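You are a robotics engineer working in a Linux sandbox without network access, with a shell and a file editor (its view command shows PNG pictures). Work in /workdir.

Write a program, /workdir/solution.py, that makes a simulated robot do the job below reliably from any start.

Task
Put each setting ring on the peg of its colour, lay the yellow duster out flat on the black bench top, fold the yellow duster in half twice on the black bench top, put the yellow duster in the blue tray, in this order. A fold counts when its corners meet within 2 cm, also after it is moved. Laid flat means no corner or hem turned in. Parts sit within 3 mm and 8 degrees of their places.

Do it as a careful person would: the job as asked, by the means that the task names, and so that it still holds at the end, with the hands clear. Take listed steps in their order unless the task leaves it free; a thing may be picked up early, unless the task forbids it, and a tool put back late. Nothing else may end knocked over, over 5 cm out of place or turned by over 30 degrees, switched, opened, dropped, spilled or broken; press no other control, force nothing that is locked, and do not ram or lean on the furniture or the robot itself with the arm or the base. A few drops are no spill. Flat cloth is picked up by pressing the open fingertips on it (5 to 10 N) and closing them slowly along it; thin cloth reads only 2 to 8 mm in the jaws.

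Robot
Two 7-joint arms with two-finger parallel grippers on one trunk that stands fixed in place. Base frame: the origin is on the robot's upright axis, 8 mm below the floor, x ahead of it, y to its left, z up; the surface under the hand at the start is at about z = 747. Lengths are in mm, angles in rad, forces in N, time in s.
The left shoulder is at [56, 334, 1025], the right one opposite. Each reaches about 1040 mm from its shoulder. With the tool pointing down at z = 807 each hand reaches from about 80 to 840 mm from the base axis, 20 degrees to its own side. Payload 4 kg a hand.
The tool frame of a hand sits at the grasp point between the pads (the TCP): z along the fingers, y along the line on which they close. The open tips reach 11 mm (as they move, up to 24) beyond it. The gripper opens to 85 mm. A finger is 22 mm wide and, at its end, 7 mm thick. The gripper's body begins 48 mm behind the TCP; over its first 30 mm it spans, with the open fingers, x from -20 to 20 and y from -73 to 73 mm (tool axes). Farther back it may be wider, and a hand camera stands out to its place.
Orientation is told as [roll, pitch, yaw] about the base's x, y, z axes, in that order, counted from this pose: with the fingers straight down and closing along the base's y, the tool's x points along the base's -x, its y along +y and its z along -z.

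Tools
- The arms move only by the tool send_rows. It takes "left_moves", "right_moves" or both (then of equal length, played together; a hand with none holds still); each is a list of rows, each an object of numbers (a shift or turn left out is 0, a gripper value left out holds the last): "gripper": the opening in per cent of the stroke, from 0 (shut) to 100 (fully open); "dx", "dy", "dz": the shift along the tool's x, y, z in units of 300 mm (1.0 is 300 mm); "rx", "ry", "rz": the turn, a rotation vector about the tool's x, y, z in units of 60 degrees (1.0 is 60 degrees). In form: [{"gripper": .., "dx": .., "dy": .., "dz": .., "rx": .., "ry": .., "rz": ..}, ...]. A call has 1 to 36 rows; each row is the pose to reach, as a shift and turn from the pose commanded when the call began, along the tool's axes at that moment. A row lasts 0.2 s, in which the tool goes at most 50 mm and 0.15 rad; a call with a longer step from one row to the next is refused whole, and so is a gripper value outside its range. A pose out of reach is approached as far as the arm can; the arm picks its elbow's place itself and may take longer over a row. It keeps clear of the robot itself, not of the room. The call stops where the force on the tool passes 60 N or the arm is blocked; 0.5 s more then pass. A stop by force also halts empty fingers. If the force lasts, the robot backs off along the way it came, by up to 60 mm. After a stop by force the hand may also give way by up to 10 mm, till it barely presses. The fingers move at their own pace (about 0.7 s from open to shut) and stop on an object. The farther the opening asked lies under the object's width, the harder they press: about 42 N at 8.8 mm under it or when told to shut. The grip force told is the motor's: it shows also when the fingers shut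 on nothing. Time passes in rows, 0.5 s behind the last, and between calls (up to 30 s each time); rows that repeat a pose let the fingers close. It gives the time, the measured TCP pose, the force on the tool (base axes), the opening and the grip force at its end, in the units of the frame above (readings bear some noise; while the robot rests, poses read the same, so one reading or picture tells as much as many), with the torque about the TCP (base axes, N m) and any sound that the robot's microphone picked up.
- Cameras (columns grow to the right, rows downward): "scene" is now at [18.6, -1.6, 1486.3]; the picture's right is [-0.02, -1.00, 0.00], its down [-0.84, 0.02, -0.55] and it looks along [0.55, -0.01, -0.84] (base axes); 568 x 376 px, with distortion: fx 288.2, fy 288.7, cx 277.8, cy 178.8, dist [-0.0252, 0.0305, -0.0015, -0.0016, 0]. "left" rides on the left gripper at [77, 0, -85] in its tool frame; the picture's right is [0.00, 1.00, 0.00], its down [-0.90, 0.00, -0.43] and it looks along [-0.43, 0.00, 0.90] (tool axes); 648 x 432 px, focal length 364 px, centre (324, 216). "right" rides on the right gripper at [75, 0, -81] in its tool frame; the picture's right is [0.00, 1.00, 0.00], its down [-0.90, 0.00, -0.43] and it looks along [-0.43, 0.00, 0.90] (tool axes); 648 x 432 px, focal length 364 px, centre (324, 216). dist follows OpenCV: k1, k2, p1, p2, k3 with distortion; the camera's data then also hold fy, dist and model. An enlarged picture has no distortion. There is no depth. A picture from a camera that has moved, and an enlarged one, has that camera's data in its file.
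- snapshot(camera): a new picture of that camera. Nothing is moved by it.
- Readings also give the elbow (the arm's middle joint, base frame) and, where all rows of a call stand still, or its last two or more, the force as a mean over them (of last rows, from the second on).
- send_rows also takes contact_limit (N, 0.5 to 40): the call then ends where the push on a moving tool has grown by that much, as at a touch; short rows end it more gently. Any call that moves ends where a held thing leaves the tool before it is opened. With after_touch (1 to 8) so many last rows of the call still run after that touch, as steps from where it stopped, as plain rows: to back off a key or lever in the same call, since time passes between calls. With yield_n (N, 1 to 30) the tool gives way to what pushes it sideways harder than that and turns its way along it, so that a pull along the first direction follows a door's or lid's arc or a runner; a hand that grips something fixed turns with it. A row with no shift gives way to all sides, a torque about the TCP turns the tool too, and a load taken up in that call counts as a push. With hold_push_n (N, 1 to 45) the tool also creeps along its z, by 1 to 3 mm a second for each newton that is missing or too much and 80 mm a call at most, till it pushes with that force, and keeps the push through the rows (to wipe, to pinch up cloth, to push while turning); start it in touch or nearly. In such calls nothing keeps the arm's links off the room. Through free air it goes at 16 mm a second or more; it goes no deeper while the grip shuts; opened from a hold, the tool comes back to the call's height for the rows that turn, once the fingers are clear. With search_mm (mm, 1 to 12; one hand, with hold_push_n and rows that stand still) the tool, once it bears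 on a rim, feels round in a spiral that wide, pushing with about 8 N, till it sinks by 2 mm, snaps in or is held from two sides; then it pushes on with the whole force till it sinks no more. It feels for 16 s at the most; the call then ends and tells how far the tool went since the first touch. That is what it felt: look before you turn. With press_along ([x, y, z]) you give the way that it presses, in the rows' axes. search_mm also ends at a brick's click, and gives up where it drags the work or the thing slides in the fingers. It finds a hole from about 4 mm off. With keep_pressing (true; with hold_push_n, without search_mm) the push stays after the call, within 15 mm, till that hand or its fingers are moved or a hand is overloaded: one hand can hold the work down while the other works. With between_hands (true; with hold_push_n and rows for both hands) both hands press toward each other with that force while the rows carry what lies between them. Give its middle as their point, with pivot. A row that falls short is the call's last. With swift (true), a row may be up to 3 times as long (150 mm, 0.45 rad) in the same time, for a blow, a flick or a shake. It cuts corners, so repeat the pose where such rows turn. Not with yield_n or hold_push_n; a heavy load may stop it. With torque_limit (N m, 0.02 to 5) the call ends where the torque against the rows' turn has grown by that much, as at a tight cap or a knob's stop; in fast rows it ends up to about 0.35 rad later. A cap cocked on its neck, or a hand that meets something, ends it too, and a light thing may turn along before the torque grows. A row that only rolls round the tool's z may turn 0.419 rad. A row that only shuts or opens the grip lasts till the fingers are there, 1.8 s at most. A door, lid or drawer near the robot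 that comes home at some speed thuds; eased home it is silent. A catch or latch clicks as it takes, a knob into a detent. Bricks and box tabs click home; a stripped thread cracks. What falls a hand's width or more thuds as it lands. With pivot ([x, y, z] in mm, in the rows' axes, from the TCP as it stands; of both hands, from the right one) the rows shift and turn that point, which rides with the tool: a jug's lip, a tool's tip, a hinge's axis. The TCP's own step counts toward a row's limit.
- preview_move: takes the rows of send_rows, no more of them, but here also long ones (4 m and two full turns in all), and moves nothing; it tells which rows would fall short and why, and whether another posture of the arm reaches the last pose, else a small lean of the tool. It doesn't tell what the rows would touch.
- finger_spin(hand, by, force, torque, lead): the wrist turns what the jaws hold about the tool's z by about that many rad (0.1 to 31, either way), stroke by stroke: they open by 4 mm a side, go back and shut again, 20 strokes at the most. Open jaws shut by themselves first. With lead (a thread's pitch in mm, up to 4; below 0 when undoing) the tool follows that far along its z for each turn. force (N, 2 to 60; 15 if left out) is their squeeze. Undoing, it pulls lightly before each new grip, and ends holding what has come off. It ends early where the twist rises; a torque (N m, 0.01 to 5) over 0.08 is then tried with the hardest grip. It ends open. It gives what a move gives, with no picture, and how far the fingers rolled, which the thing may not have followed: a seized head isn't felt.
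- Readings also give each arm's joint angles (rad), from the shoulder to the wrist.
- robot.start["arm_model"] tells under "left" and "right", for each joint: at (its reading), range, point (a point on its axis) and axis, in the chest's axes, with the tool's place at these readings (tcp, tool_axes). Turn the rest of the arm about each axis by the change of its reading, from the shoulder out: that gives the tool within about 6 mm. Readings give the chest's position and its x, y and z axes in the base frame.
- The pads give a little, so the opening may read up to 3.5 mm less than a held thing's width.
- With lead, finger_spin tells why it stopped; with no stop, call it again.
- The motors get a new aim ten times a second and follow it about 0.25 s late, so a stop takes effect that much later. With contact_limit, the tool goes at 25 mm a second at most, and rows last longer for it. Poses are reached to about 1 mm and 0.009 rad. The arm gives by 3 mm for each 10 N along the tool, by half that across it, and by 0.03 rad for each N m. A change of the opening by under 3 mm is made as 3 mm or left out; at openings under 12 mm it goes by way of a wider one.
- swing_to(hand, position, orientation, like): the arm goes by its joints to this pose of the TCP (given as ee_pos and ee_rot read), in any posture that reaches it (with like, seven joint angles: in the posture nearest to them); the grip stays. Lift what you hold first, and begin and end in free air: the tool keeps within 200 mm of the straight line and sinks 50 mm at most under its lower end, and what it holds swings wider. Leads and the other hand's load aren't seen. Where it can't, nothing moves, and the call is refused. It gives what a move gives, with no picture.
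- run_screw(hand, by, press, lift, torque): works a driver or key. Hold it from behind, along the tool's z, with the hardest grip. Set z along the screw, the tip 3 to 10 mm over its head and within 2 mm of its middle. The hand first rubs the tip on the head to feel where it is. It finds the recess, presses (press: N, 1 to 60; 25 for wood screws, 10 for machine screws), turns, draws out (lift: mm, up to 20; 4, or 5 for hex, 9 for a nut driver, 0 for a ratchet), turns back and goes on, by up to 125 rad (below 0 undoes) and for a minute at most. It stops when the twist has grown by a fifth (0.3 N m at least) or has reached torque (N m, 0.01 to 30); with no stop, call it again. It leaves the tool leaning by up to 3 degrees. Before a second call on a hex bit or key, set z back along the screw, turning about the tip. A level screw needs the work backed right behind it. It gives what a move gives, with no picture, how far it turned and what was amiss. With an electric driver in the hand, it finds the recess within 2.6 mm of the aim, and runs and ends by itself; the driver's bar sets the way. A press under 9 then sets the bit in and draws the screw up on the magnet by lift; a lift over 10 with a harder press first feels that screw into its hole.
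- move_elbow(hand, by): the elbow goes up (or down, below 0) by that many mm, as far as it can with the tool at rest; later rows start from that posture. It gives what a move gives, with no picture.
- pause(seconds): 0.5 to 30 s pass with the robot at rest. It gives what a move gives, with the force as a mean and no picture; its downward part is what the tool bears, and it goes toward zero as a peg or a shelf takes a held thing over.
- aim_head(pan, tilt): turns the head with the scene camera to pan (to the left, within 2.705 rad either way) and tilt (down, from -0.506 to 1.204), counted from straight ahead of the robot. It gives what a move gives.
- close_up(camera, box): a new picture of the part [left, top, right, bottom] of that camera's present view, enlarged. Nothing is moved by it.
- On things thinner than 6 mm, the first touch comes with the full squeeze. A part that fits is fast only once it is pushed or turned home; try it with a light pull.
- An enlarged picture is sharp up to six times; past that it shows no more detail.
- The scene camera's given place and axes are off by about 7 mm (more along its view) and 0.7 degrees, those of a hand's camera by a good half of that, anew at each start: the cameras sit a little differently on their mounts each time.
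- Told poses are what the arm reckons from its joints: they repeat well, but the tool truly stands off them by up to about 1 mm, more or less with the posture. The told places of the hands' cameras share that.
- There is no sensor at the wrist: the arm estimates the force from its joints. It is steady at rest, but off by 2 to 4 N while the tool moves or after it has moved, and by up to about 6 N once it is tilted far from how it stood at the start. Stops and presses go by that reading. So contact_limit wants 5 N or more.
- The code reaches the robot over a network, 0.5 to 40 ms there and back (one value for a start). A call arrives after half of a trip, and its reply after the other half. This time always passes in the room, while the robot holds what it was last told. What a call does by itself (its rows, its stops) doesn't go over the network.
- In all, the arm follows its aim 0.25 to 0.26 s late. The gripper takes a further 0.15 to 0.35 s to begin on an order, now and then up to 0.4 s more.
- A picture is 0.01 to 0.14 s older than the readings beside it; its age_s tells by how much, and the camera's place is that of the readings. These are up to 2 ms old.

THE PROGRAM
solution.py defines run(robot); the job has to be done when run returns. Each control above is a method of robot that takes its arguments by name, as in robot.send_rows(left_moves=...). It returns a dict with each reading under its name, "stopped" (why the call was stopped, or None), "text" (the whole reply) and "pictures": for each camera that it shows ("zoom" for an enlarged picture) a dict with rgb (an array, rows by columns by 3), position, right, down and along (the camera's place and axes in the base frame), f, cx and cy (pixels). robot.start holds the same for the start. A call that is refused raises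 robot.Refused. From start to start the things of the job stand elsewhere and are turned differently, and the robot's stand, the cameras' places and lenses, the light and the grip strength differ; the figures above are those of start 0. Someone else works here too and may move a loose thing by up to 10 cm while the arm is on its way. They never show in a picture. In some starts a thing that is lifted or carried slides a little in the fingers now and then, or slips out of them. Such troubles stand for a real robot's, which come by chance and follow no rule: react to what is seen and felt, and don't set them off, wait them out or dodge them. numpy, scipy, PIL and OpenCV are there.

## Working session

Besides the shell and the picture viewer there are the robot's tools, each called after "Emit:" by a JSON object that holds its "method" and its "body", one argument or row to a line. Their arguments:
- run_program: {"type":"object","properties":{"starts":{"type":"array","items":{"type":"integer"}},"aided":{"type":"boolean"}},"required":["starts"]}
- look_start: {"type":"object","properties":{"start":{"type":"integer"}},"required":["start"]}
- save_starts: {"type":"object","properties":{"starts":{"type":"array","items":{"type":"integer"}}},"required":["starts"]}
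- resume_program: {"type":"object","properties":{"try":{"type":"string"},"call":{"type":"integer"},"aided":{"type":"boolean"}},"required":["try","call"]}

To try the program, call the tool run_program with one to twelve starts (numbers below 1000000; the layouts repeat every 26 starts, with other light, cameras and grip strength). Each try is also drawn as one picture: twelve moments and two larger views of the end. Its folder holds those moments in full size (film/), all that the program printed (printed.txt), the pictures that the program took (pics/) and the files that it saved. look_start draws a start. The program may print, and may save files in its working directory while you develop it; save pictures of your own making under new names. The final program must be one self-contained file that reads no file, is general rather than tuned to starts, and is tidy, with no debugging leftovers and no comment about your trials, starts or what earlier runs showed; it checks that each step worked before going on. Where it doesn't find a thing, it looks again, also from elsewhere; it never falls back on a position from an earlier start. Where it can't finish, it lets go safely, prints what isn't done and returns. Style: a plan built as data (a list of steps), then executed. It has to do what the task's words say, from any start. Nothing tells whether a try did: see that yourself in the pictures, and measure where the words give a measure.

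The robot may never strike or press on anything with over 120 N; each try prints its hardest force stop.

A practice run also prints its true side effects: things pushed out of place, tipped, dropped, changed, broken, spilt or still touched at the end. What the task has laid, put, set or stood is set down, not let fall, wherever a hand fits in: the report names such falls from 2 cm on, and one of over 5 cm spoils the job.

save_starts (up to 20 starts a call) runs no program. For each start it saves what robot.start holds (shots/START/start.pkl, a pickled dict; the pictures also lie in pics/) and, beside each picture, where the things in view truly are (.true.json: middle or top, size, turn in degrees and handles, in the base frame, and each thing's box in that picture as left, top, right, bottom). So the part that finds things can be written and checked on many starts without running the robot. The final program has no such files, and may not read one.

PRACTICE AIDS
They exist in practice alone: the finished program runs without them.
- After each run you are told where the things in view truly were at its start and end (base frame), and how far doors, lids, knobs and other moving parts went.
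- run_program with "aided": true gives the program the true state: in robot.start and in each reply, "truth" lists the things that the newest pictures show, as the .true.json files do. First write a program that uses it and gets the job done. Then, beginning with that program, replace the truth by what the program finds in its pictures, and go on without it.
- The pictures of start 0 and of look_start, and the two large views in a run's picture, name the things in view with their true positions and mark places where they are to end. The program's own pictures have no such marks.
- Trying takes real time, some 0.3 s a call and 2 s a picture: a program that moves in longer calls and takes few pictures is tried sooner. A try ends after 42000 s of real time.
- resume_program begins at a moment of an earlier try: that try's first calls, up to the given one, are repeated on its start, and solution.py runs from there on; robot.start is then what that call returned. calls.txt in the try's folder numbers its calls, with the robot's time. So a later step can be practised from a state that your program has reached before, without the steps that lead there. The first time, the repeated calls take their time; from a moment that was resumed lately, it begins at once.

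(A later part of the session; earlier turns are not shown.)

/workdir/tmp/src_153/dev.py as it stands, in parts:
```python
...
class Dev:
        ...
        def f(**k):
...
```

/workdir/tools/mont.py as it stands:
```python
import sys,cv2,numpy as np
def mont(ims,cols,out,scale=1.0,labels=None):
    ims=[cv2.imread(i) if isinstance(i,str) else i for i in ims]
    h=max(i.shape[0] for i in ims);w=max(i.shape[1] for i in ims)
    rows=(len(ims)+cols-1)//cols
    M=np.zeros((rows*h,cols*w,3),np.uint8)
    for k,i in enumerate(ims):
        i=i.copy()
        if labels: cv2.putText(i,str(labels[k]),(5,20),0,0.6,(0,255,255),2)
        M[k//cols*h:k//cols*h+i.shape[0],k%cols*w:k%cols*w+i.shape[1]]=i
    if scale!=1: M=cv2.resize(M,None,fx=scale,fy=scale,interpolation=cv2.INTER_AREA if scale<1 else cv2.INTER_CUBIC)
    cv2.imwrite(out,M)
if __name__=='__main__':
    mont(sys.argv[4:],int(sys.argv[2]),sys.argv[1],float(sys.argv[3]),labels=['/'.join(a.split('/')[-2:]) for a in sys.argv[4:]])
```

View /workdir/tmp/a.png

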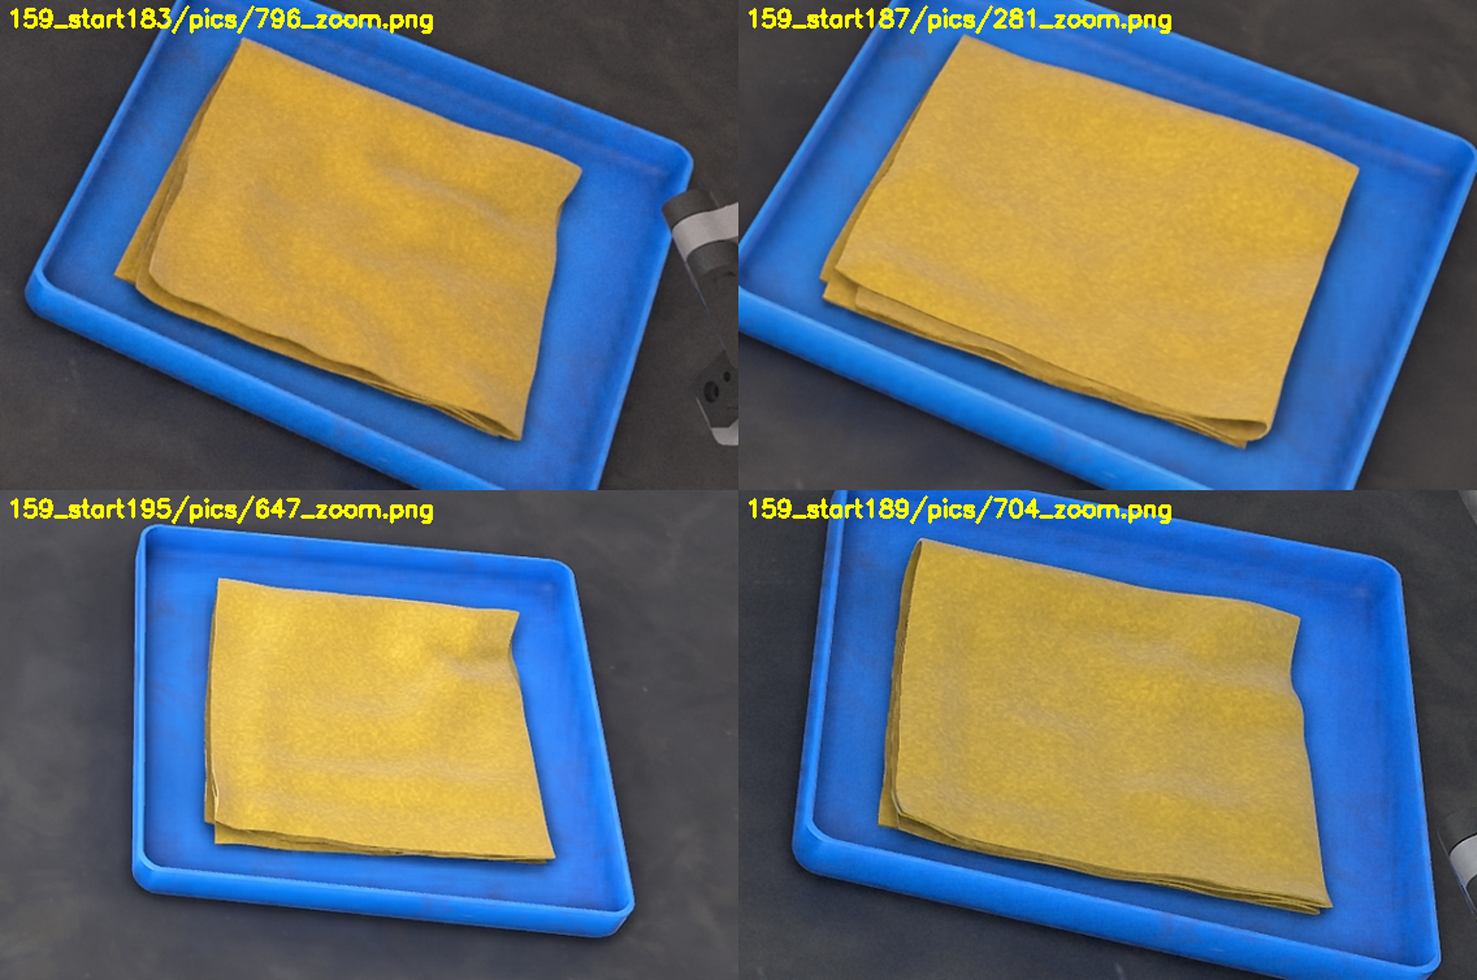

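```bash
cd /workdir && cat tools/inner.py | cut -c1-220; for r in $(ls runs | awk -F_ '$1>=124 && $1<=151'); do echo -n "$r "; done; echo; for r in 144 146 147 148; do d=$(ls -d runs/${r}_* | head -1); echo "== $d"; sed -n '/^def run/,$p' $d/solution.py | tail -n +8 | cut -c1-200 | head -24; head -c 600 $d/printed.txt; done
```

```text
# inner.py RUN N: the corners of the bottom layer after the first fold that ends at call N
import sys,re,numpy as np
for part in open(f'/workdir/runs/{sys.argv[1]}/log.txt').read().split(' STEP '):
    T=re.findall(r'#(\d+) TRUE \S+ \[.*?\] (.*)',part)
    if part.startswith('fold the duster in half\n') and T and int(T[-1][0])==int(sys.argv[2]):
        a=np.array(re.findall(r'frame \[.*?\] \[(.*?)\]',part)[-1].split(),float); C=np.array(eval(T[-2][1]))[:,:2]; print(np.flatnonzero((C-C.mean(0))@a>0).tolist())
124_start104 125_start104 126_start104 127_start104 128_start104 129_start104 130_start104 131_start104 132_start104 133_start104 134_start104 135_start58 136_start58 137_start91 138_start91 139_start58 140_start58 141_start58 142_start58 143_start130 143_start131 143_start132 143_start133 143_start134 143_start135 143_start136 143_start137 143_start138 143_start139 144_start134 145_start135 146_start134 147_start134 148_start134 149_start131 149_start132 149_start133 149_start134 149_start140 149_start141 149_start142 149_start143 149_start144 149_start145 149_start161 149_start162 150_start135 151_start135 
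== runs/144_start134
        opening = (outside, 1.05 * length + 10), (outside, 0.62 * length), (35, 25 + 0.05 * length)
    else:
        opening = (1.25 * length + 28, 1.05 * length + 5), (0.75 * length + 13, 0.78 * length), (0.1 * length, 0.12 * length + 3)
    return [Station(end - back * toward(way), height, way, lean) for back, height in (*opening, (0, 14))]


def roominess(bench, middles, way, length, width):
    """A score for each of these middles: how clear of other things cloth would lie round it."""
    fine, coarse = np.linspace(-0.5, 0.5, 25), np.linspace(-0.4, 0.4, 7)
    under = np.vstack([grid_of(fine, (-0.5, 0.5)), grid_of((-0.5, 0.5), fine), grid_of(coarse, coarse)])
    points = middles[:, None] + under * (length, width) @ [toward(way), left_of(toward(way))]
    free = bench.room("duster")(points).min(axis=1)
    return comfort(free - 5) + 10 * np.minimum(free - 5, 0)


def choose_runway(carry, length, width, stations_for, way, turn):
    """Where to lay the hanging cloth: clear of other things, within reach, and as near to the
    middle of the workplace and to the heading `way` as that allows."""
    middles = grid_of(range(320, 700, 8), range(-280, 380, 10))
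    options = []
    for off in np.arange(-turn, turn + 0.05, 0.1):
        brushed = roominess(carry.bench, middles - 40 * toward(way + off), way + off, length, width)
        merit = (roominess(carry.bench, middles, way + off, length, width) + 0.1 * brushed
                 - 40 * abs(off) - 0.06 * np.linalg.norm(middles - WORK_PLACE, axis=1))
143_start134:318 0
[351, 288, 345, 279, 460, 437]
[352, 284, 351, 278, 455, 445] [0.0, 0.0] [array([ 0.9, -2.4,  3. ]), array([-0.6,  2.8,  2.2])]
1.2 8 [353, 290, 343, 277, 456, 442] [[539, 260, 741], [568, -92, 743], [278, -115, 738], [263, 228, 749]]
[351, 288, 360, 273, 463, 442] [0.10000000000002274, 0.2999999999999545] [array([  1.3, -13.4,   2.8]), array([-0.1, 15.1,  1.5])]
0.3 8 [206, 292, 127, 247, 359, 246] [[377, 58, 743], [551, -53, 749], [396, -301, 738], [345, -187, 764]]
== runs/146_start134
        opening = (outside, 1.05 * length + 10), (outside, 0.62 * length), (35, 25 + 0.05 * length)
    else:
        opening = (1.25 * length + 28, 1.05 * length + 5), (0.75 * length + 13, 0.78 * length), (0.1 * length, 0.12 * length + 3)
    return [Station(end - back * toward(way), height, way, lean) for back, height in (*opening, (0, 14))]


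def roominess(bench, middles, way, length, width):
    """A score for each of these middles: how clear of other things cloth would lie round it."""
    fine, coarse = np.linspace(-0.5, 0.5, 25), np.linspace(-0.4, 0.4, 7)
    under = np.vstack([grid_of(fine, (-0.5, 0.5)), grid_of((-0.5, 0.5), fine), grid_of(coarse, coarse)])
    points = middles[:, None] + under * (length, width) @ [toward(way), left_of(toward(way))]
    free = bench.room("duster")(points).min(axis=1)
    return comfort(free - 5) + 10 * np.minimum(free - 5, 0)


def choose_runway(carry, length, width, stations_for, way, turn):
    """Where to lay the hanging cloth: clear of other things, within reach, and as near to the
    middle of the workplace and to the heading `way` as that allows."""
    middles = grid_of(range(320, 700, 8), range(-280, 380, 10))
    options = []
    for off in np.arange(-turn, turn + 0.05, 0.1):
        brushed = roominess(carry.bench, middles - 40 * toward(way + off), way + off, length, width)
        merit = (roominess(carry.bench, middles, way + off, length, width) + 0.1 * brushed
                 - 40 * abs(off) - 0.06 * np.linalg.norm(middles - WORK_PLACE, axis=1))
143_start134:318 0
Traceback (most recent call last):
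  File "solution.py", line 1999, in run
    side_cam(b,'left',tipxy,heading(out)-0.6,150); zoom(b,'left',tipxy-10*out,30,3)
    ~~~~~~~~^^^^^^^^^^^^^^^^^^^^^^^^^^^^^^^^^^^^^
  File "solution.py", line 1980, in side_cam
    seat,sight=b.eyes.seat(hand); p=pose(xy,b.z,wound(hand,xy,frm+np.pi),0.75*toward(frm)); p[:3]-=axes_of(p)@== runs/147_start134


def roominess(bench, middles, way, length, width):
    """A score for each of these middles: how clear of other things cloth would lie round it."""
    fine, coarse = np.linspace(-0.5, 0.5, 25), np.linspace(-0.4, 0.4, 7)
    under = np.vstack([grid_of(fine, (-0.5, 0.5)), grid_of((-0.5, 0.5), fine), grid_of(coarse, coarse)])
    points = middles[:, None] + under * (length, width) @ [toward(way), left_of(toward(way))]
    free = bench.room("duster")(points).min(axis=1)
    return comfort(free - 5) + 10 * np.minimum(free - 5, 0)


def choose_runway(carry, length, width, stations_for, way, turn):
    """Where to lay the hanging cloth: clear of other things, within reach, and as near to the
    middle of the workplace and to the heading `way` as that allows."""
    middles = grid_of(range(320, 700, 8), range(-280, 380, 10))
    options = []
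    for off in np.arange(-turn, turn + 0.05, 0.1):
        brushed = roominess(carry.bench, middles - 40 * toward(way + off), way + off, length, width)
        merit = (roominess(carry.bench, middles, way + off, length, width) + 0.1 * brushed
                 - 40 * abs(off) - 0.06 * np.linalg.norm(middles - WORK_PLACE, axis=1))
143_start134:318 0
down corner -18.3 -3.0 12.5 d13 437.0 tip -45.3 1.4 [-1.   1.   5.9]
hover corner -18.3 -3.0 12.5 d13 437.0 tip -45.3 2.3 [-0.2  0.9  2.4]
20 corner -12.7 -3.6 12.5 d13 442.7 tip -25.1 3.2 [ 0.6 -0.1  1.4]
28 corner -5.5 -3.0 8.5 d13 449.7 tip -17.3 2.7 [ 0.  -0.1  2.1]
34 corner -2.0 -4.1 2.5 d13 453.3 tip -11.5 2.8 [ 1.  -0.2  1.3]
40 corner -2.0 -4.1 1.5 d13 453.3 tip -5.3 2.6 [1.2 0.1 1.1]
press corner -2.0 -4.1 0.5 d13 453.3 tip -5.6 1.4 [0.7 0.7 6.1]
up corner -7.7 -3.4 13.5 d13 447.6 tip -5.7 20.5 [-0.6  1.6  1.4]
end corner -7.7 -3.4 13.5 d13 447.6 tip -5.2 99.3 [0.5== runs/148_start134
        opening = (outside, 1.05 * length + 10), (outside, 0.62 * length), (35, 25 + 0.05 * length)
    else:
        opening = (1.25 * length + 28, 1.05 * length + 5), (0.75 * length + 13, 0.78 * length), (0.1 * length, 0.12 * length + 3)
    return [Station(end - back * toward(way), height, way, lean) for back, height in (*opening, (0, 14))]


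def roominess(bench, middles, way, length, width):
    """A score for each of these middles: how clear of other things cloth would lie round it."""
    fine, coarse = np.linspace(-0.5, 0.5, 25), np.linspace(-0.4, 0.4, 7)
    under = np.vstack([grid_of(fine, (-0.5, 0.5)), grid_of((-0.5, 0.5), fine), grid_of(coarse, coarse)])
    points = middles[:, None] + under * (length, width) @ [toward(way), left_of(toward(way))]
    free = bench.room("duster")(points).min(axis=1)
    return comfort(free - 5) + 10 * np.minimum(free - 5, 0)


def choose_runway(carry, length, width, stations_for, way, turn):
    """Where to lay the hanging cloth: clear of other things, within reach, and as near to the
    middle of the workplace and to the heading `way` as that allows."""
    middles = grid_of(range(320, 700, 8), range(-280, 380, 10))
    options = []
    for off in np.arange(-turn, turn + 0.05, 0.1):
        brushed = roominess(carry.bench, middles - 40 * toward(way + off), way + off, length, width)
        merit = (roominess(carry.bench, middles, way + off, length, width) + 0.1 * brushed
                 - 40 * abs(off) - 0.06 * np.linalg.norm(middles - WORK_PLACE, axis=1))
143_start134:318 0
down corner -18.3 -3.0 12.5 d13 437.0 tip -44.7 1.7 [0.  1.1 5.5]
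press 33 corner 1.6 -3.7 4.5 d13 456.1 tip -12.8 1.3 [1.  0.2 7.9]
up 0 corner 3.0 -3.9 22.5 d13 455.4 tip -12.1 19.8 [-0.6  1.1  0.2]
press 33 corner 3.7 -3.3 5.5 d13 456.1 tip -11.8 1.8 [-0.2  0.8  4.9]
up 0 corner 3.0 -3.9 22.5 d13 455.4 tip -11.4 19.5 [1.  1.  0.3]
press 33 corner 5.8 -4.2 9.5 d13 454.7 tip -12.6 1.7 [-0.8  0.2  6. ]
up 5 corner 1.4 -5.1 24.5 d13 450.4 tip -11.7 19.9 [-0.3  0.1  0.3]
press 28 corner 5.2 -3.4 9.5 d13 454.0 tip -16.9 1.5 [-0.9  1.2 12.8]
up 0 corner 1.6 -3.7 14.5 d13 450.4 t
```

```bash
cd /workdir && export PYTHONPATH=$PYTHONPATH:tools; for x in 153_start156:226 153_start158:271 149_start143:237; do s=${x%:*}; n=${x#*:}; echo == $x; awk "/^#$n STEP/{f=1} f" runs/$s/log.txt | grep -m1 -B2 -A2 "pinch" | cut -c1-200; done; python3 - <<'X'
import glob,sys,re
from mont import mont
import os
fs=[]
for s in (182,183,189,195,187):
    d=f'/workdir/runs/159_start{s}/'; calls=[l.split()[3] for l in open(d+'calls.txt') if l[0].isdigit()]
    print(s,len(calls),len([f for f in os.listdir(d+'pics') if f.endswith('zoom.png')]),calls.count('close_up'))
X
```

```text
== 153_start156:226
>> 232 send_ 3 4s t425.6 | l [423.6, 128.9, 763.7] y-91 F[2.27, 1.99, 1.86] w68.0 e185 j-1.9 | r [424.2, 8.1, 763.1] y90 F[1.23, -0.58, 1.0] w68.8 e-105 j-2.1
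>> 233 send_ 10 80s t434.6 | l [426.9, 127.8, 768.8] y-91 F[3.01, 1.39, 7.61] w5.1 e187 j-1.9 | r [424.1, 9.5, 767.7] y90 F[1.1, 0.33, 7.96] w4.0 e-105 j-2.1
#233   pinch [5.1, 4.0]
#233   runway [451.6  34.3] 3.66 -11.08
>> 234 send_ 32 65s t442.4 | l [457.2, 95.4, 773.0] y-87 F[0.5, 0.6, 5.6] w3.5 e169 j-1.8 | r [466.8, -25.0, 773.5] y94 F[0.4, 2.3, 1.1] w4.0 e-124 j-1.9
== 153_start158:271
>> 278 send_ 3 4s t511.4 | l [457.8, 99.2, 763.0] y-83 F[-0.35, -0.11, 1.2] w68.4 e144 j-1.9 | r [471.7, -19.7, 762.0] y97 F[-0.43, 0.14, 0.72] w68.4 e-128 j-2.0
>> 279 send_ 10 64s t520.7 | l [458.1, 98.7, 768.7] y-83 F[-0.39, -0.79, 7.74] w5.3 e145 j-1.9 | r [472.0, -18.9, 768.3] y97 F[-1.59, 0.83, 8.17] w4.0 e-130 j-2.0
#279   pinch [5.3, 4.0]
#279   runway [507.5  55.1] 4.35 -8.49
>> 280 send_ 32 55s t528.4 | l [514.3, 115.3, 774.0] y-85 F[0.0, -1.6, 3.5] w3.5 e170 j-1.8 | r [523.5, -4.2, 773.6] y94 F[-2.0, 1.4, 1.8] w3.5 e-127 j-1.9
== 149_start143:237
>> 243 send_ 3 4s t462.1 | l [449.7, 277.5, 761.1] y-55 F[0.38, -1.08, 1.63] w68.8 e285 j-2.2 | r [516.7, 177.9, 762.6] y124 F[-0.02, -0.75, 1.0] w68.0 e-40 j-1.8
>> 244 send_ 10 28s t466.4 | l [449.6, 276.7, 769.4] y-56 F[-0.56, -2.78, 9.06] w10.0 e285 j-2.2 | r [517.7, 179.8, 767.8] y124 F[-0.31, -0.65, 7.76] w4.0 e-41 j-1.8
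#244   pinch [10.0, 4.0]
#244   runway [498.9  15.7] -3.66 -8.29
>> 245 send_ 36 50s t474.9 | l [497.7, 75.8, 782.7] y-94 F[-2.5, -5.2, 1.4] w4.0 e187 j-1.9 | r [489.8, -44.4, 779.9] y86 F[-0.2, 2.4, -0.7] w3.6 e-156 j-1.9
182 347 55 55
183 753 118 118
189 664 126 126
195 604 98 98
187 249 36 36
```

```bash
cd /workdir && ls && ls tools && ls runs 2>/dev/null | tail -20; cat src/78_fold.py; cat tools/mres.py; cat src/dev.py
```

```text
__pycache__
pics
runs
shots
solution.py
src
start0
tmp
tools
aim2.py
all.py
corners.py
data.py
ears.py
ed.py
exp.sh
f1.py
f2c.py
fe.sh
final.sh
flat.py
folds.py
full.sh
inner.py
kinks.py
lag.py
last.sh
lay.py
layouts.py
lint.py
log.sh
meet.py
mont.py
mres.py
pe.sh
pic.py
pick.py
res.sh
seq.py
shp.py
stray.py
trc.py
ws.py
153_start171
154_start166
155_start166
156_start166
157_start166
158_start166
159_start182
159_start183
159_start184
159_start185
159_start186
159_start187
159_start188
159_start189
159_start190
159_start194
159_start195
159_start197
160_start197
161_start197


# ---------------------------------------------------------------------------------------------
# Folding the duster and putting it away
# ---------------------------------------------------------------------------------------------

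Pinch = namedtuple("Pinch", "inset span behind layers")

FIRST_FOLD = Pinch(inset=10, span=38, behind=2.0, layers=1)
SECOND_FOLD = Pinch(inset=31, span=68, behind=-1.0, layers=2)


def take_by_middle(bench, shape, ways, pinch):
    """Pinches the cloth on its middle line across the first of these headings that the arms can
    manage. Hems stand up a little, and so seem to lie farther off than they do."""
    for way in ways:
        middle, ahead, _, width = shape.frame(way)
        DBG('  frame', middle, ahead * 1000, _, width, bench.duster_side)
        middle = middle - [2.5, 0] - pinch.behind * ahead
        aside = (width / 2 - pinch.inset) * left_of(ahead)
        spots = [(middle + side * aside, heading(aside)) for side in (1, -1)]
        grips = choose_grips(bench, spots, swing=ways[0] - way)
        if grips:
            return take_up(bench, grips, heading(ahead), pinch.span, pinch.layers)
    fetch(bench, shape)
    raise Spoilt("the duster had to be brought within reach")


def fold(bench, carry, length, width, laid_way, lean):
    """Lifts cloth by its middle line and lays it down, folded, behind that line, which then
    faces about the heading `laid_way`."""
    stations = choose_runway(carry, length, width,
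                             partial(runway, bench, length, length / 2 - 22, lean), laid_way, 0.6)
    carry.through(Station(carry.start, 60, carry.way, 0), Station(carry.start, length + 10, carry.way, 0),
                  *stations)
    carry.let_go(stations[-1])
    bench.crease = carry.way


def corners_meet(shape, length, width, ways):
    """Whether the cloth has that size and the corners stacked toward these headings meet, with
    something to spare for what is still to be done with it."""
    apart_by = max(shape.overhang(length, width) - 1, *map(shape.corner_gap, ways))
    DBG('  meet', shape.overhang(length, width), *map(shape.corner_gap, ways))
    return shape.is_rectangle(length, width, 26) and apart_by < CORNERS_MEET - 7


def fold_once(bench):
    side, shape = bench.duster_side, find_duster(bench)
    if not is_flat(bench, shape, 22):
        raise Spoilt("the duster no longer lies flat")
    carry = take_by_middle(bench, shape, (-np.pi / 2, 0.0), FIRST_FOLD)
    fold(bench, carry, side / 2, side, -np.pi / 2, 0.17)
    if not corners_meet(find_duster(bench), side, side / 2, bench.crease + np.pi * np.array([0.75, 1.25])):
        raise Spoilt("the corners of the first fold do not meet")


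def fold_again(bench):
    side, shape = bench.duster_side, find_duster(bench)
    if not shape.is_rectangle(side, side / 2, 28):
        raise Spoilt("the first fold has come apart")
    carry = take_by_middle(bench, shape, [bench.crease + np.pi / 2], SECOND_FOLD)
    fold(bench, carry, side / 2, side / 2, heading(bench.front[1]), 0.5)
    if not corners_meet(find_duster(bench), side / 2, side / 2, [bench.crease + 0.75 * np.pi]):
        raise Spoilt("the corners of the second fold do not meet")


def take_by_closed_corner(bench, shape, hand):
    """Pinches the folded duster where both creases meet, for there a pull acts on all layers."""
    corner = shape.outermost(toward(bench.crease - np.pi / 4))
    way, back = heading(corner - shape.middle), 17 + 6 * min(bench.misses, 3)
    spot = corner - back * toward(way), way
    return take_up(bench, choose_grips(bench, [spot], [[hand]], (0.0, 0.3, -0.3)), way, 2 * back + 12, 4)


def way_into_tray(carry, shape):
    """The stretches by which the folded duster is slid to the tray and drawn in over a corner. It
    trails to the side from which it came, and the last station makes up for that."""
    tray = carry.bench.outlines["tray"]
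    middle = tray.mean(axis=0)
    diagonal = max(tray - middle, key=lambda half: half @ (toward(carry.way) + unit(middle - carry.start)))
    ahead, way = unit(diagonal), carry.way + wrap(heading(diagonal) - carry.way)
    rim = middle - diagonal + 12 * ahead
    slide = rim - min(60, (rim - carry.start) @ ahead - 10) * ahead - carry.start
    slant = wrap(heading(slide) - way)
    swerve = slant * min(np.linalg.norm(slide) / 300, 0.8)
    end = middle + (dist(carry.start, shape.middle) - 6) * ahead + 7 * slant * left_of(ahead)
    return [[Station(carry.start + 0.1 * slide, 10, carry.way, 0),
             Station(carry.start + 0.5 * slide, 10, way + swerve, 0)],
            [Station(carry.start + slide, 12, way + swerve / 2, 0),
             Station(rim - 25 * ahead, 48, way + swerve / 3, 0)],
            [Station(rim + 25 * ahead, 44, way + swerve / 5, 0),
             Station(end - 35 * ahead, 42, way, 0), Station(end, 35, way, 0)],
            [Station(end, 15, way, 0)]]


def way_within_tray(carry, shape):
    """The stretch by which a duster that lies over the tray's rim is drawn to the middle."""
    end = carry.start + carry.bench.outlines["tray"].mean(axis=0) - shape.middle
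    return [[Station(xy, height, carry.way, 0) for xy, height in ((carry.start, 35), (end, 35), (end, 15))]]


def slide_into_tray(bench, shape):
    tray = bench.outlines["tray"]
    carry = take_by_closed_corner(bench, shape, nearer_hand(tray.mean(axis=0)))
    stretches = (way_within_tray if gap([tray], carry.start) < 0 else way_into_tray)(carry, shape)
    for stations in stretches:
        check_unmoved(bench, "tray", "blue", TRAY_HEIGHT)
        carry.through(*stations, step=20)
        bench.crease = carry.way + np.pi / 4
    carry.let_go(stretches[-1][-1], 44)


def is_in_tray(bench, shape):
    top = [shape.plan.view.lifted(xy, shape.plan.z, bench.z + TRAY_HEIGHT / 2) for xy in shape.hull]
    DBG('  in tray', max(gap([bench.outlines["tray"]], xy) for xy in top))
    return max(gap([bench.outlines["tray"]], xy) for xy in top) < 2


def put_in_tray(bench):
    side = bench.duster_side / 2
    for moved in (False, True):
        find_tray(bench)
        shape = find_duster(bench)
        apart_by = shape.corner_gap(bench.crease + 0.75 * np.pi)
        DBG('  meet', apart_by)
        if not shape.is_rectangle(side, side, 28) or apart_by > CORNERS_MEET - 2:
            raise Spoilt("the folds have come apart")
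        if is_in_tray(bench, shape):
            return
        if moved:
            raise Setback("the duster does not lie within the tray")
        slide_into_tray(bench, shape)
# mres.py RUN:CALL ... < body  (gets r, b, arms, KEY, k = number of this resume of that state)
import sys,glob,re,subprocess
S={}
for a in sys.argv[1:]:
    run,n=a.split(':'); n=int(n); d=f'/workdir/runs/{run}'
    f=[f for f in sorted(glob.glob(d+'/state*.txt')) if int(f[-7:-4])<=n][-1]
    t=[float(m[2]) for l in open(d+'/log.txt') if (m:=re.match(r'>> (\d+) .*? t([\d.]+)',l)) and int(m[1])<=n][-1]
    S[a]=(t,open(f).read())
print({k:v[0] for k,v in S.items()})
head=f'''STATES={S!r}
def run(robot):
    import os
    r=Dev(robot,False); KEY=min(STATES,key=lambda k:abs(STATES[k][0]+0.7-r.start['t'])); b=bench=load_state(r,STATES[KEY][1]); arms=b.arms
    for k in range(100):
        try: os.close(os.open(f'/tmp/variant_{{KEY}}_{{k}}',os.O_CREAT|os.O_EXCL)); break
        except FileExistsError: pass
    print(KEY,k)
'''
subprocess.run(['/workdir/tools/exp.sh'],input=head+''.join('    '+l for l in sys.stdin),text=True)

# ---- development harness (not part of the final program) ----
import time, pickle
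A=np.array; rad=np.radians; DEV=None; MOST=760
np.set_printoptions(precision=1,suppress=True,linewidth=200)
class Dev:
    def __init__(s,robot,verbose=True):
        s._r=robot; s.Refused=robot.Refused; s.n=0; s.start=robot.start; s.T={}; s.v=verbose; s.log=open('log.txt','w'); s.cam=None; s.t0=time.time()
        if 'left_ee_pos' not in s.start: s.start=s.pause(seconds=0.5)
        s.note(s.start); globals()['DEV']=s; s.shapes=[]
    def note(s,o):
        for x in o.get('truth',[]): s.T[x['name']]=x
    def say(s,*a):
        print(*a,file=s.log,flush=True)
        if s.v: print(*a)
    def __getattr__(s,name):
        def f(**k):
            t=time.time()
            try: o=getattr(s._r,name)(**k)
            except s._r.Refused as e:
                s.say('>> REFUSED',name,e); raise
            s.n+=1; s.note(o)
            if s.n>MOST: raise SystemExit('dev guard')
            if 'left_ee_pos' in o:
                ex=[l for l in o['text'].split('\n') if not l.startswith(('t:','left_','right_','chest','head pan','left joints','right joints'))]
                nr=len(k.get('left_moves',k.get('right_moves',[])))
                s.say('>>',s.n,name[:5],nr,f"{time.time()-t:.0f}s t{o['t']}",*[f"| {h[0]} {o[h+'_ee_pos']} y{np.degrees(o[h+'_ee_rot'][2]):.0f} F{o.get(h+'_mean force',o[h+'_contact_force'])} w{o[h+'_width']} e{o[h+'_elbow'][1]:.0f} j{o[h+'_joint angles'][6]:.1f}" for h in HANDS if h+'_moves' in k or k.get('hand')==h or name=='pause'],*[e[:160] for e in ex])
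            else: print('>>',s.n,name,k if name!='preview_move' else '',file=s.log,flush=True)
            return o
        return f
    def see(s,P=None,r=220,name='',cam='scene'):
        if P is None or s.cam is None or cam!='scene':
            o=s.snapshot(camera=cam); c=o['pictures'][cam]
            if cam=='scene': s.cam=c
        else: c=s.cam
        if P is not None:
            d=A(P,float)-c['position']; z=d@c['along']; u=c['cx']+c['f']*(d@c['right'])/z; v=c['cy']+c['f']*(d@c['down'])/z
            H,W=c['rgb'].shape[:2]; h=min(r*c['f']/z,H/2); w=min(h*1.5,W/2); u=np.clip(u,w,W-w); v=np.clip(v,h,H-h)
            o=s.close_up(camera=cam,box=[int(u-w),int(v-h),int(u+w),int(v+h)]); c=o['pictures']['zoom']
        cv2.imwrite(f'v{s.n:03d}_{name}.png',c['rgb'][:,:,::-1]); s.tell(name); return c
    def tell(s,name=''):
        d=s.T.get('yellow duster')
        if d: s.say('   duster',name,A(d['own_corners']).astype(int).tolist(),'open',d['lies_open'],'top',d['top_z'],{k:v for k,v in d.items() if k not in('name','centre','corners','own_corners','lies_open','top_z')} or '')
    @property
    def C(s): return A(s.T['yellow duster']['own_corners'])[:,:2]
    @property
    def z(s): return s.T['black bench top']['top'][2]
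PARK={'left':pose((330,400),1030,np.pi),'right':pose((330,-400),1030,np.pi)}
def home(a):
    for h in HANDS:
        a.call('swing_to',hand=h,position=list(PARK[h][:3]),orientation=[0,0,float(np.pi)],like=[-0.25,0.15,0,1.9,0,1.1,0])
def park(a): a.follow({h:[PARK[h]] for h in HANDS})
def DBG(*a):
    if a[0]=='STEP':
        if a[1].startswith(('lay','pat','fold','put the duster')): save_state(DEV,a[2])
        a=a[:2]
    if a[0]=='SETBACK':
        print('#',DEV.n,end=' ')
        if not isinstance(a[1],Setback): import traceback; print(traceback.format_exc()[-600:])
    np.set_printoptions(precision=1,suppress=True,linewidth=200,legacy='1.25')
    f=lambda x: round(float(x),2) if isinstance(x,(float,np.floating)) else tuple(map(f,x)) if isinstance(x,tuple) else x
    t=' '.join(str(f(x)) for x in a).replace('array(','').replace('])',']')
    print(f'#{DEV.n}',t,file=DEV.log,flush=True)
def spread(r):
    C=A(r.T['yellow duster']['own_corners']); return [int(dist(C[i],C[j])) for i,j in ((0,1),(1,2),(2,3),(3,0),(0,2),(1,3))]
def SHOW(x):
    r=DEV
    if isinstance(x,View): cv2.imwrite(f'w{r.n:03d}.png',np.uint8(np.clip(x.rgb,0,255))[:,:,::-1]); return
    v=x.plan.view; im=np.uint8(np.clip(v.rgb,0,255))[:,:,::-1].copy(); z=x.plan.z
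    for u in v.pixels(x.outline[::4],z): cv2.circle(im,tuple(np.round(u).astype(int)),0,(255,0,255),1)
    for u in v.pixels(x.corners,z): cv2.circle(im,tuple(np.round(u).astype(int)),6,(0,255,0),1)
    d=r.T.get('yellow duster')
    if d:
        for i,c in enumerate(d['own_corners']):
            u=v.pixels(c[:2],c[2]).astype(int); cv2.circle(im,tuple(u),2,(0,0,255),-1); cv2.putText(im,str(i),tuple(u+6),0,0.5,(255,255,255),1)
        cv2.putText(im,f"{d['lies_open']} {spread(r)}",(65,im.shape[0]-8),0,0.7,(255,255,255),1); DBG('TRUE',d['lies_open'],spread(r),A(d['own_corners']).astype(int).tolist())
    cv2.imwrite(f'v{r.n:03d}.png',im)
    r.shapes.append(dict(n=r.n,rgb=np.uint8(np.clip(v.rgb,0,255)),place=v.place,axes=v.axes,lens=v.lens,z=z,outline=x.outline,truth=d)); pickle.dump(r.shapes,open('shapes.pkl','wb'))

KEEP=('z','front','outlines','pegs','ring_hand','head','duster_side','crease','edges','radii','seated')
def save_state(r,b):
    import base64
    d={k:getattr(b,k) for k in KEEP if hasattr(b,k)}; d['pegs']={c:tuple(p) for c,p in b.pegs.items()}; d['errors']=b.eyes.errors
    open(f'state{r.n:03d}.txt','w').write(base64.b64encode(pickle.dumps(d)).decode())
def load_state(r,text):
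    import base64
    d=pickle.loads(base64.b64decode(text)); r.start=dict(r.start,pictures={}); b=Bench(r)
    for c,e in d.pop('errors').items(): b.eyes.errors[c][:]=e
    d['pegs']={c:Round(*p) for c,p in d['pegs'].items()}; b.__dict__.update(d); p,n=b.edges[-1]; b.arms.wall=p-30*n,n
    for c in ('scene',*HANDS): b.eyes.whole(c)
    return b
def layers(r,way):
    C=A(r.T['yellow duster']['own_corners']); D=C-C.mean(0); return np.round(np.c_[D[:,:2]@toward(way),D[:,:2]@left_of(toward(way)),D[:,2]]).astype(int).tolist()
def snap(b,cam,name=''):
    v=b.eyes.whole(cam); cv2.imwrite(f'w{DEV.n:03d}{name}.png',np.uint8(np.clip(v.rgb,0,255))[:,:,::-1])
def side_cam(b,hand,xy,frm,d=200):
    # a low sideways look with a hand camera from heading frm
    seat,sight=b.eyes.seat(hand); p=pose(xy,b.z,wound(hand,xy,frm+np.pi),0.75*toward(frm)); p[:3]-=axes_of(p)@(seat+d*sight); p[2]=max(p[2],b.level(25)); b.go({hand:p},opening=85); b.eyes.whole(hand)
def zoom(b,cam,xy,half,h=10): SHOW(b.eyes.close(cam,xy,b.z+h,half))
def variant():
    import os
    for k in range(100):
        try: os.close(os.open(f'/tmp/variant_{k}',os.O_CREAT|os.O_EXCL)); return k
        except FileExistsError: pass
```

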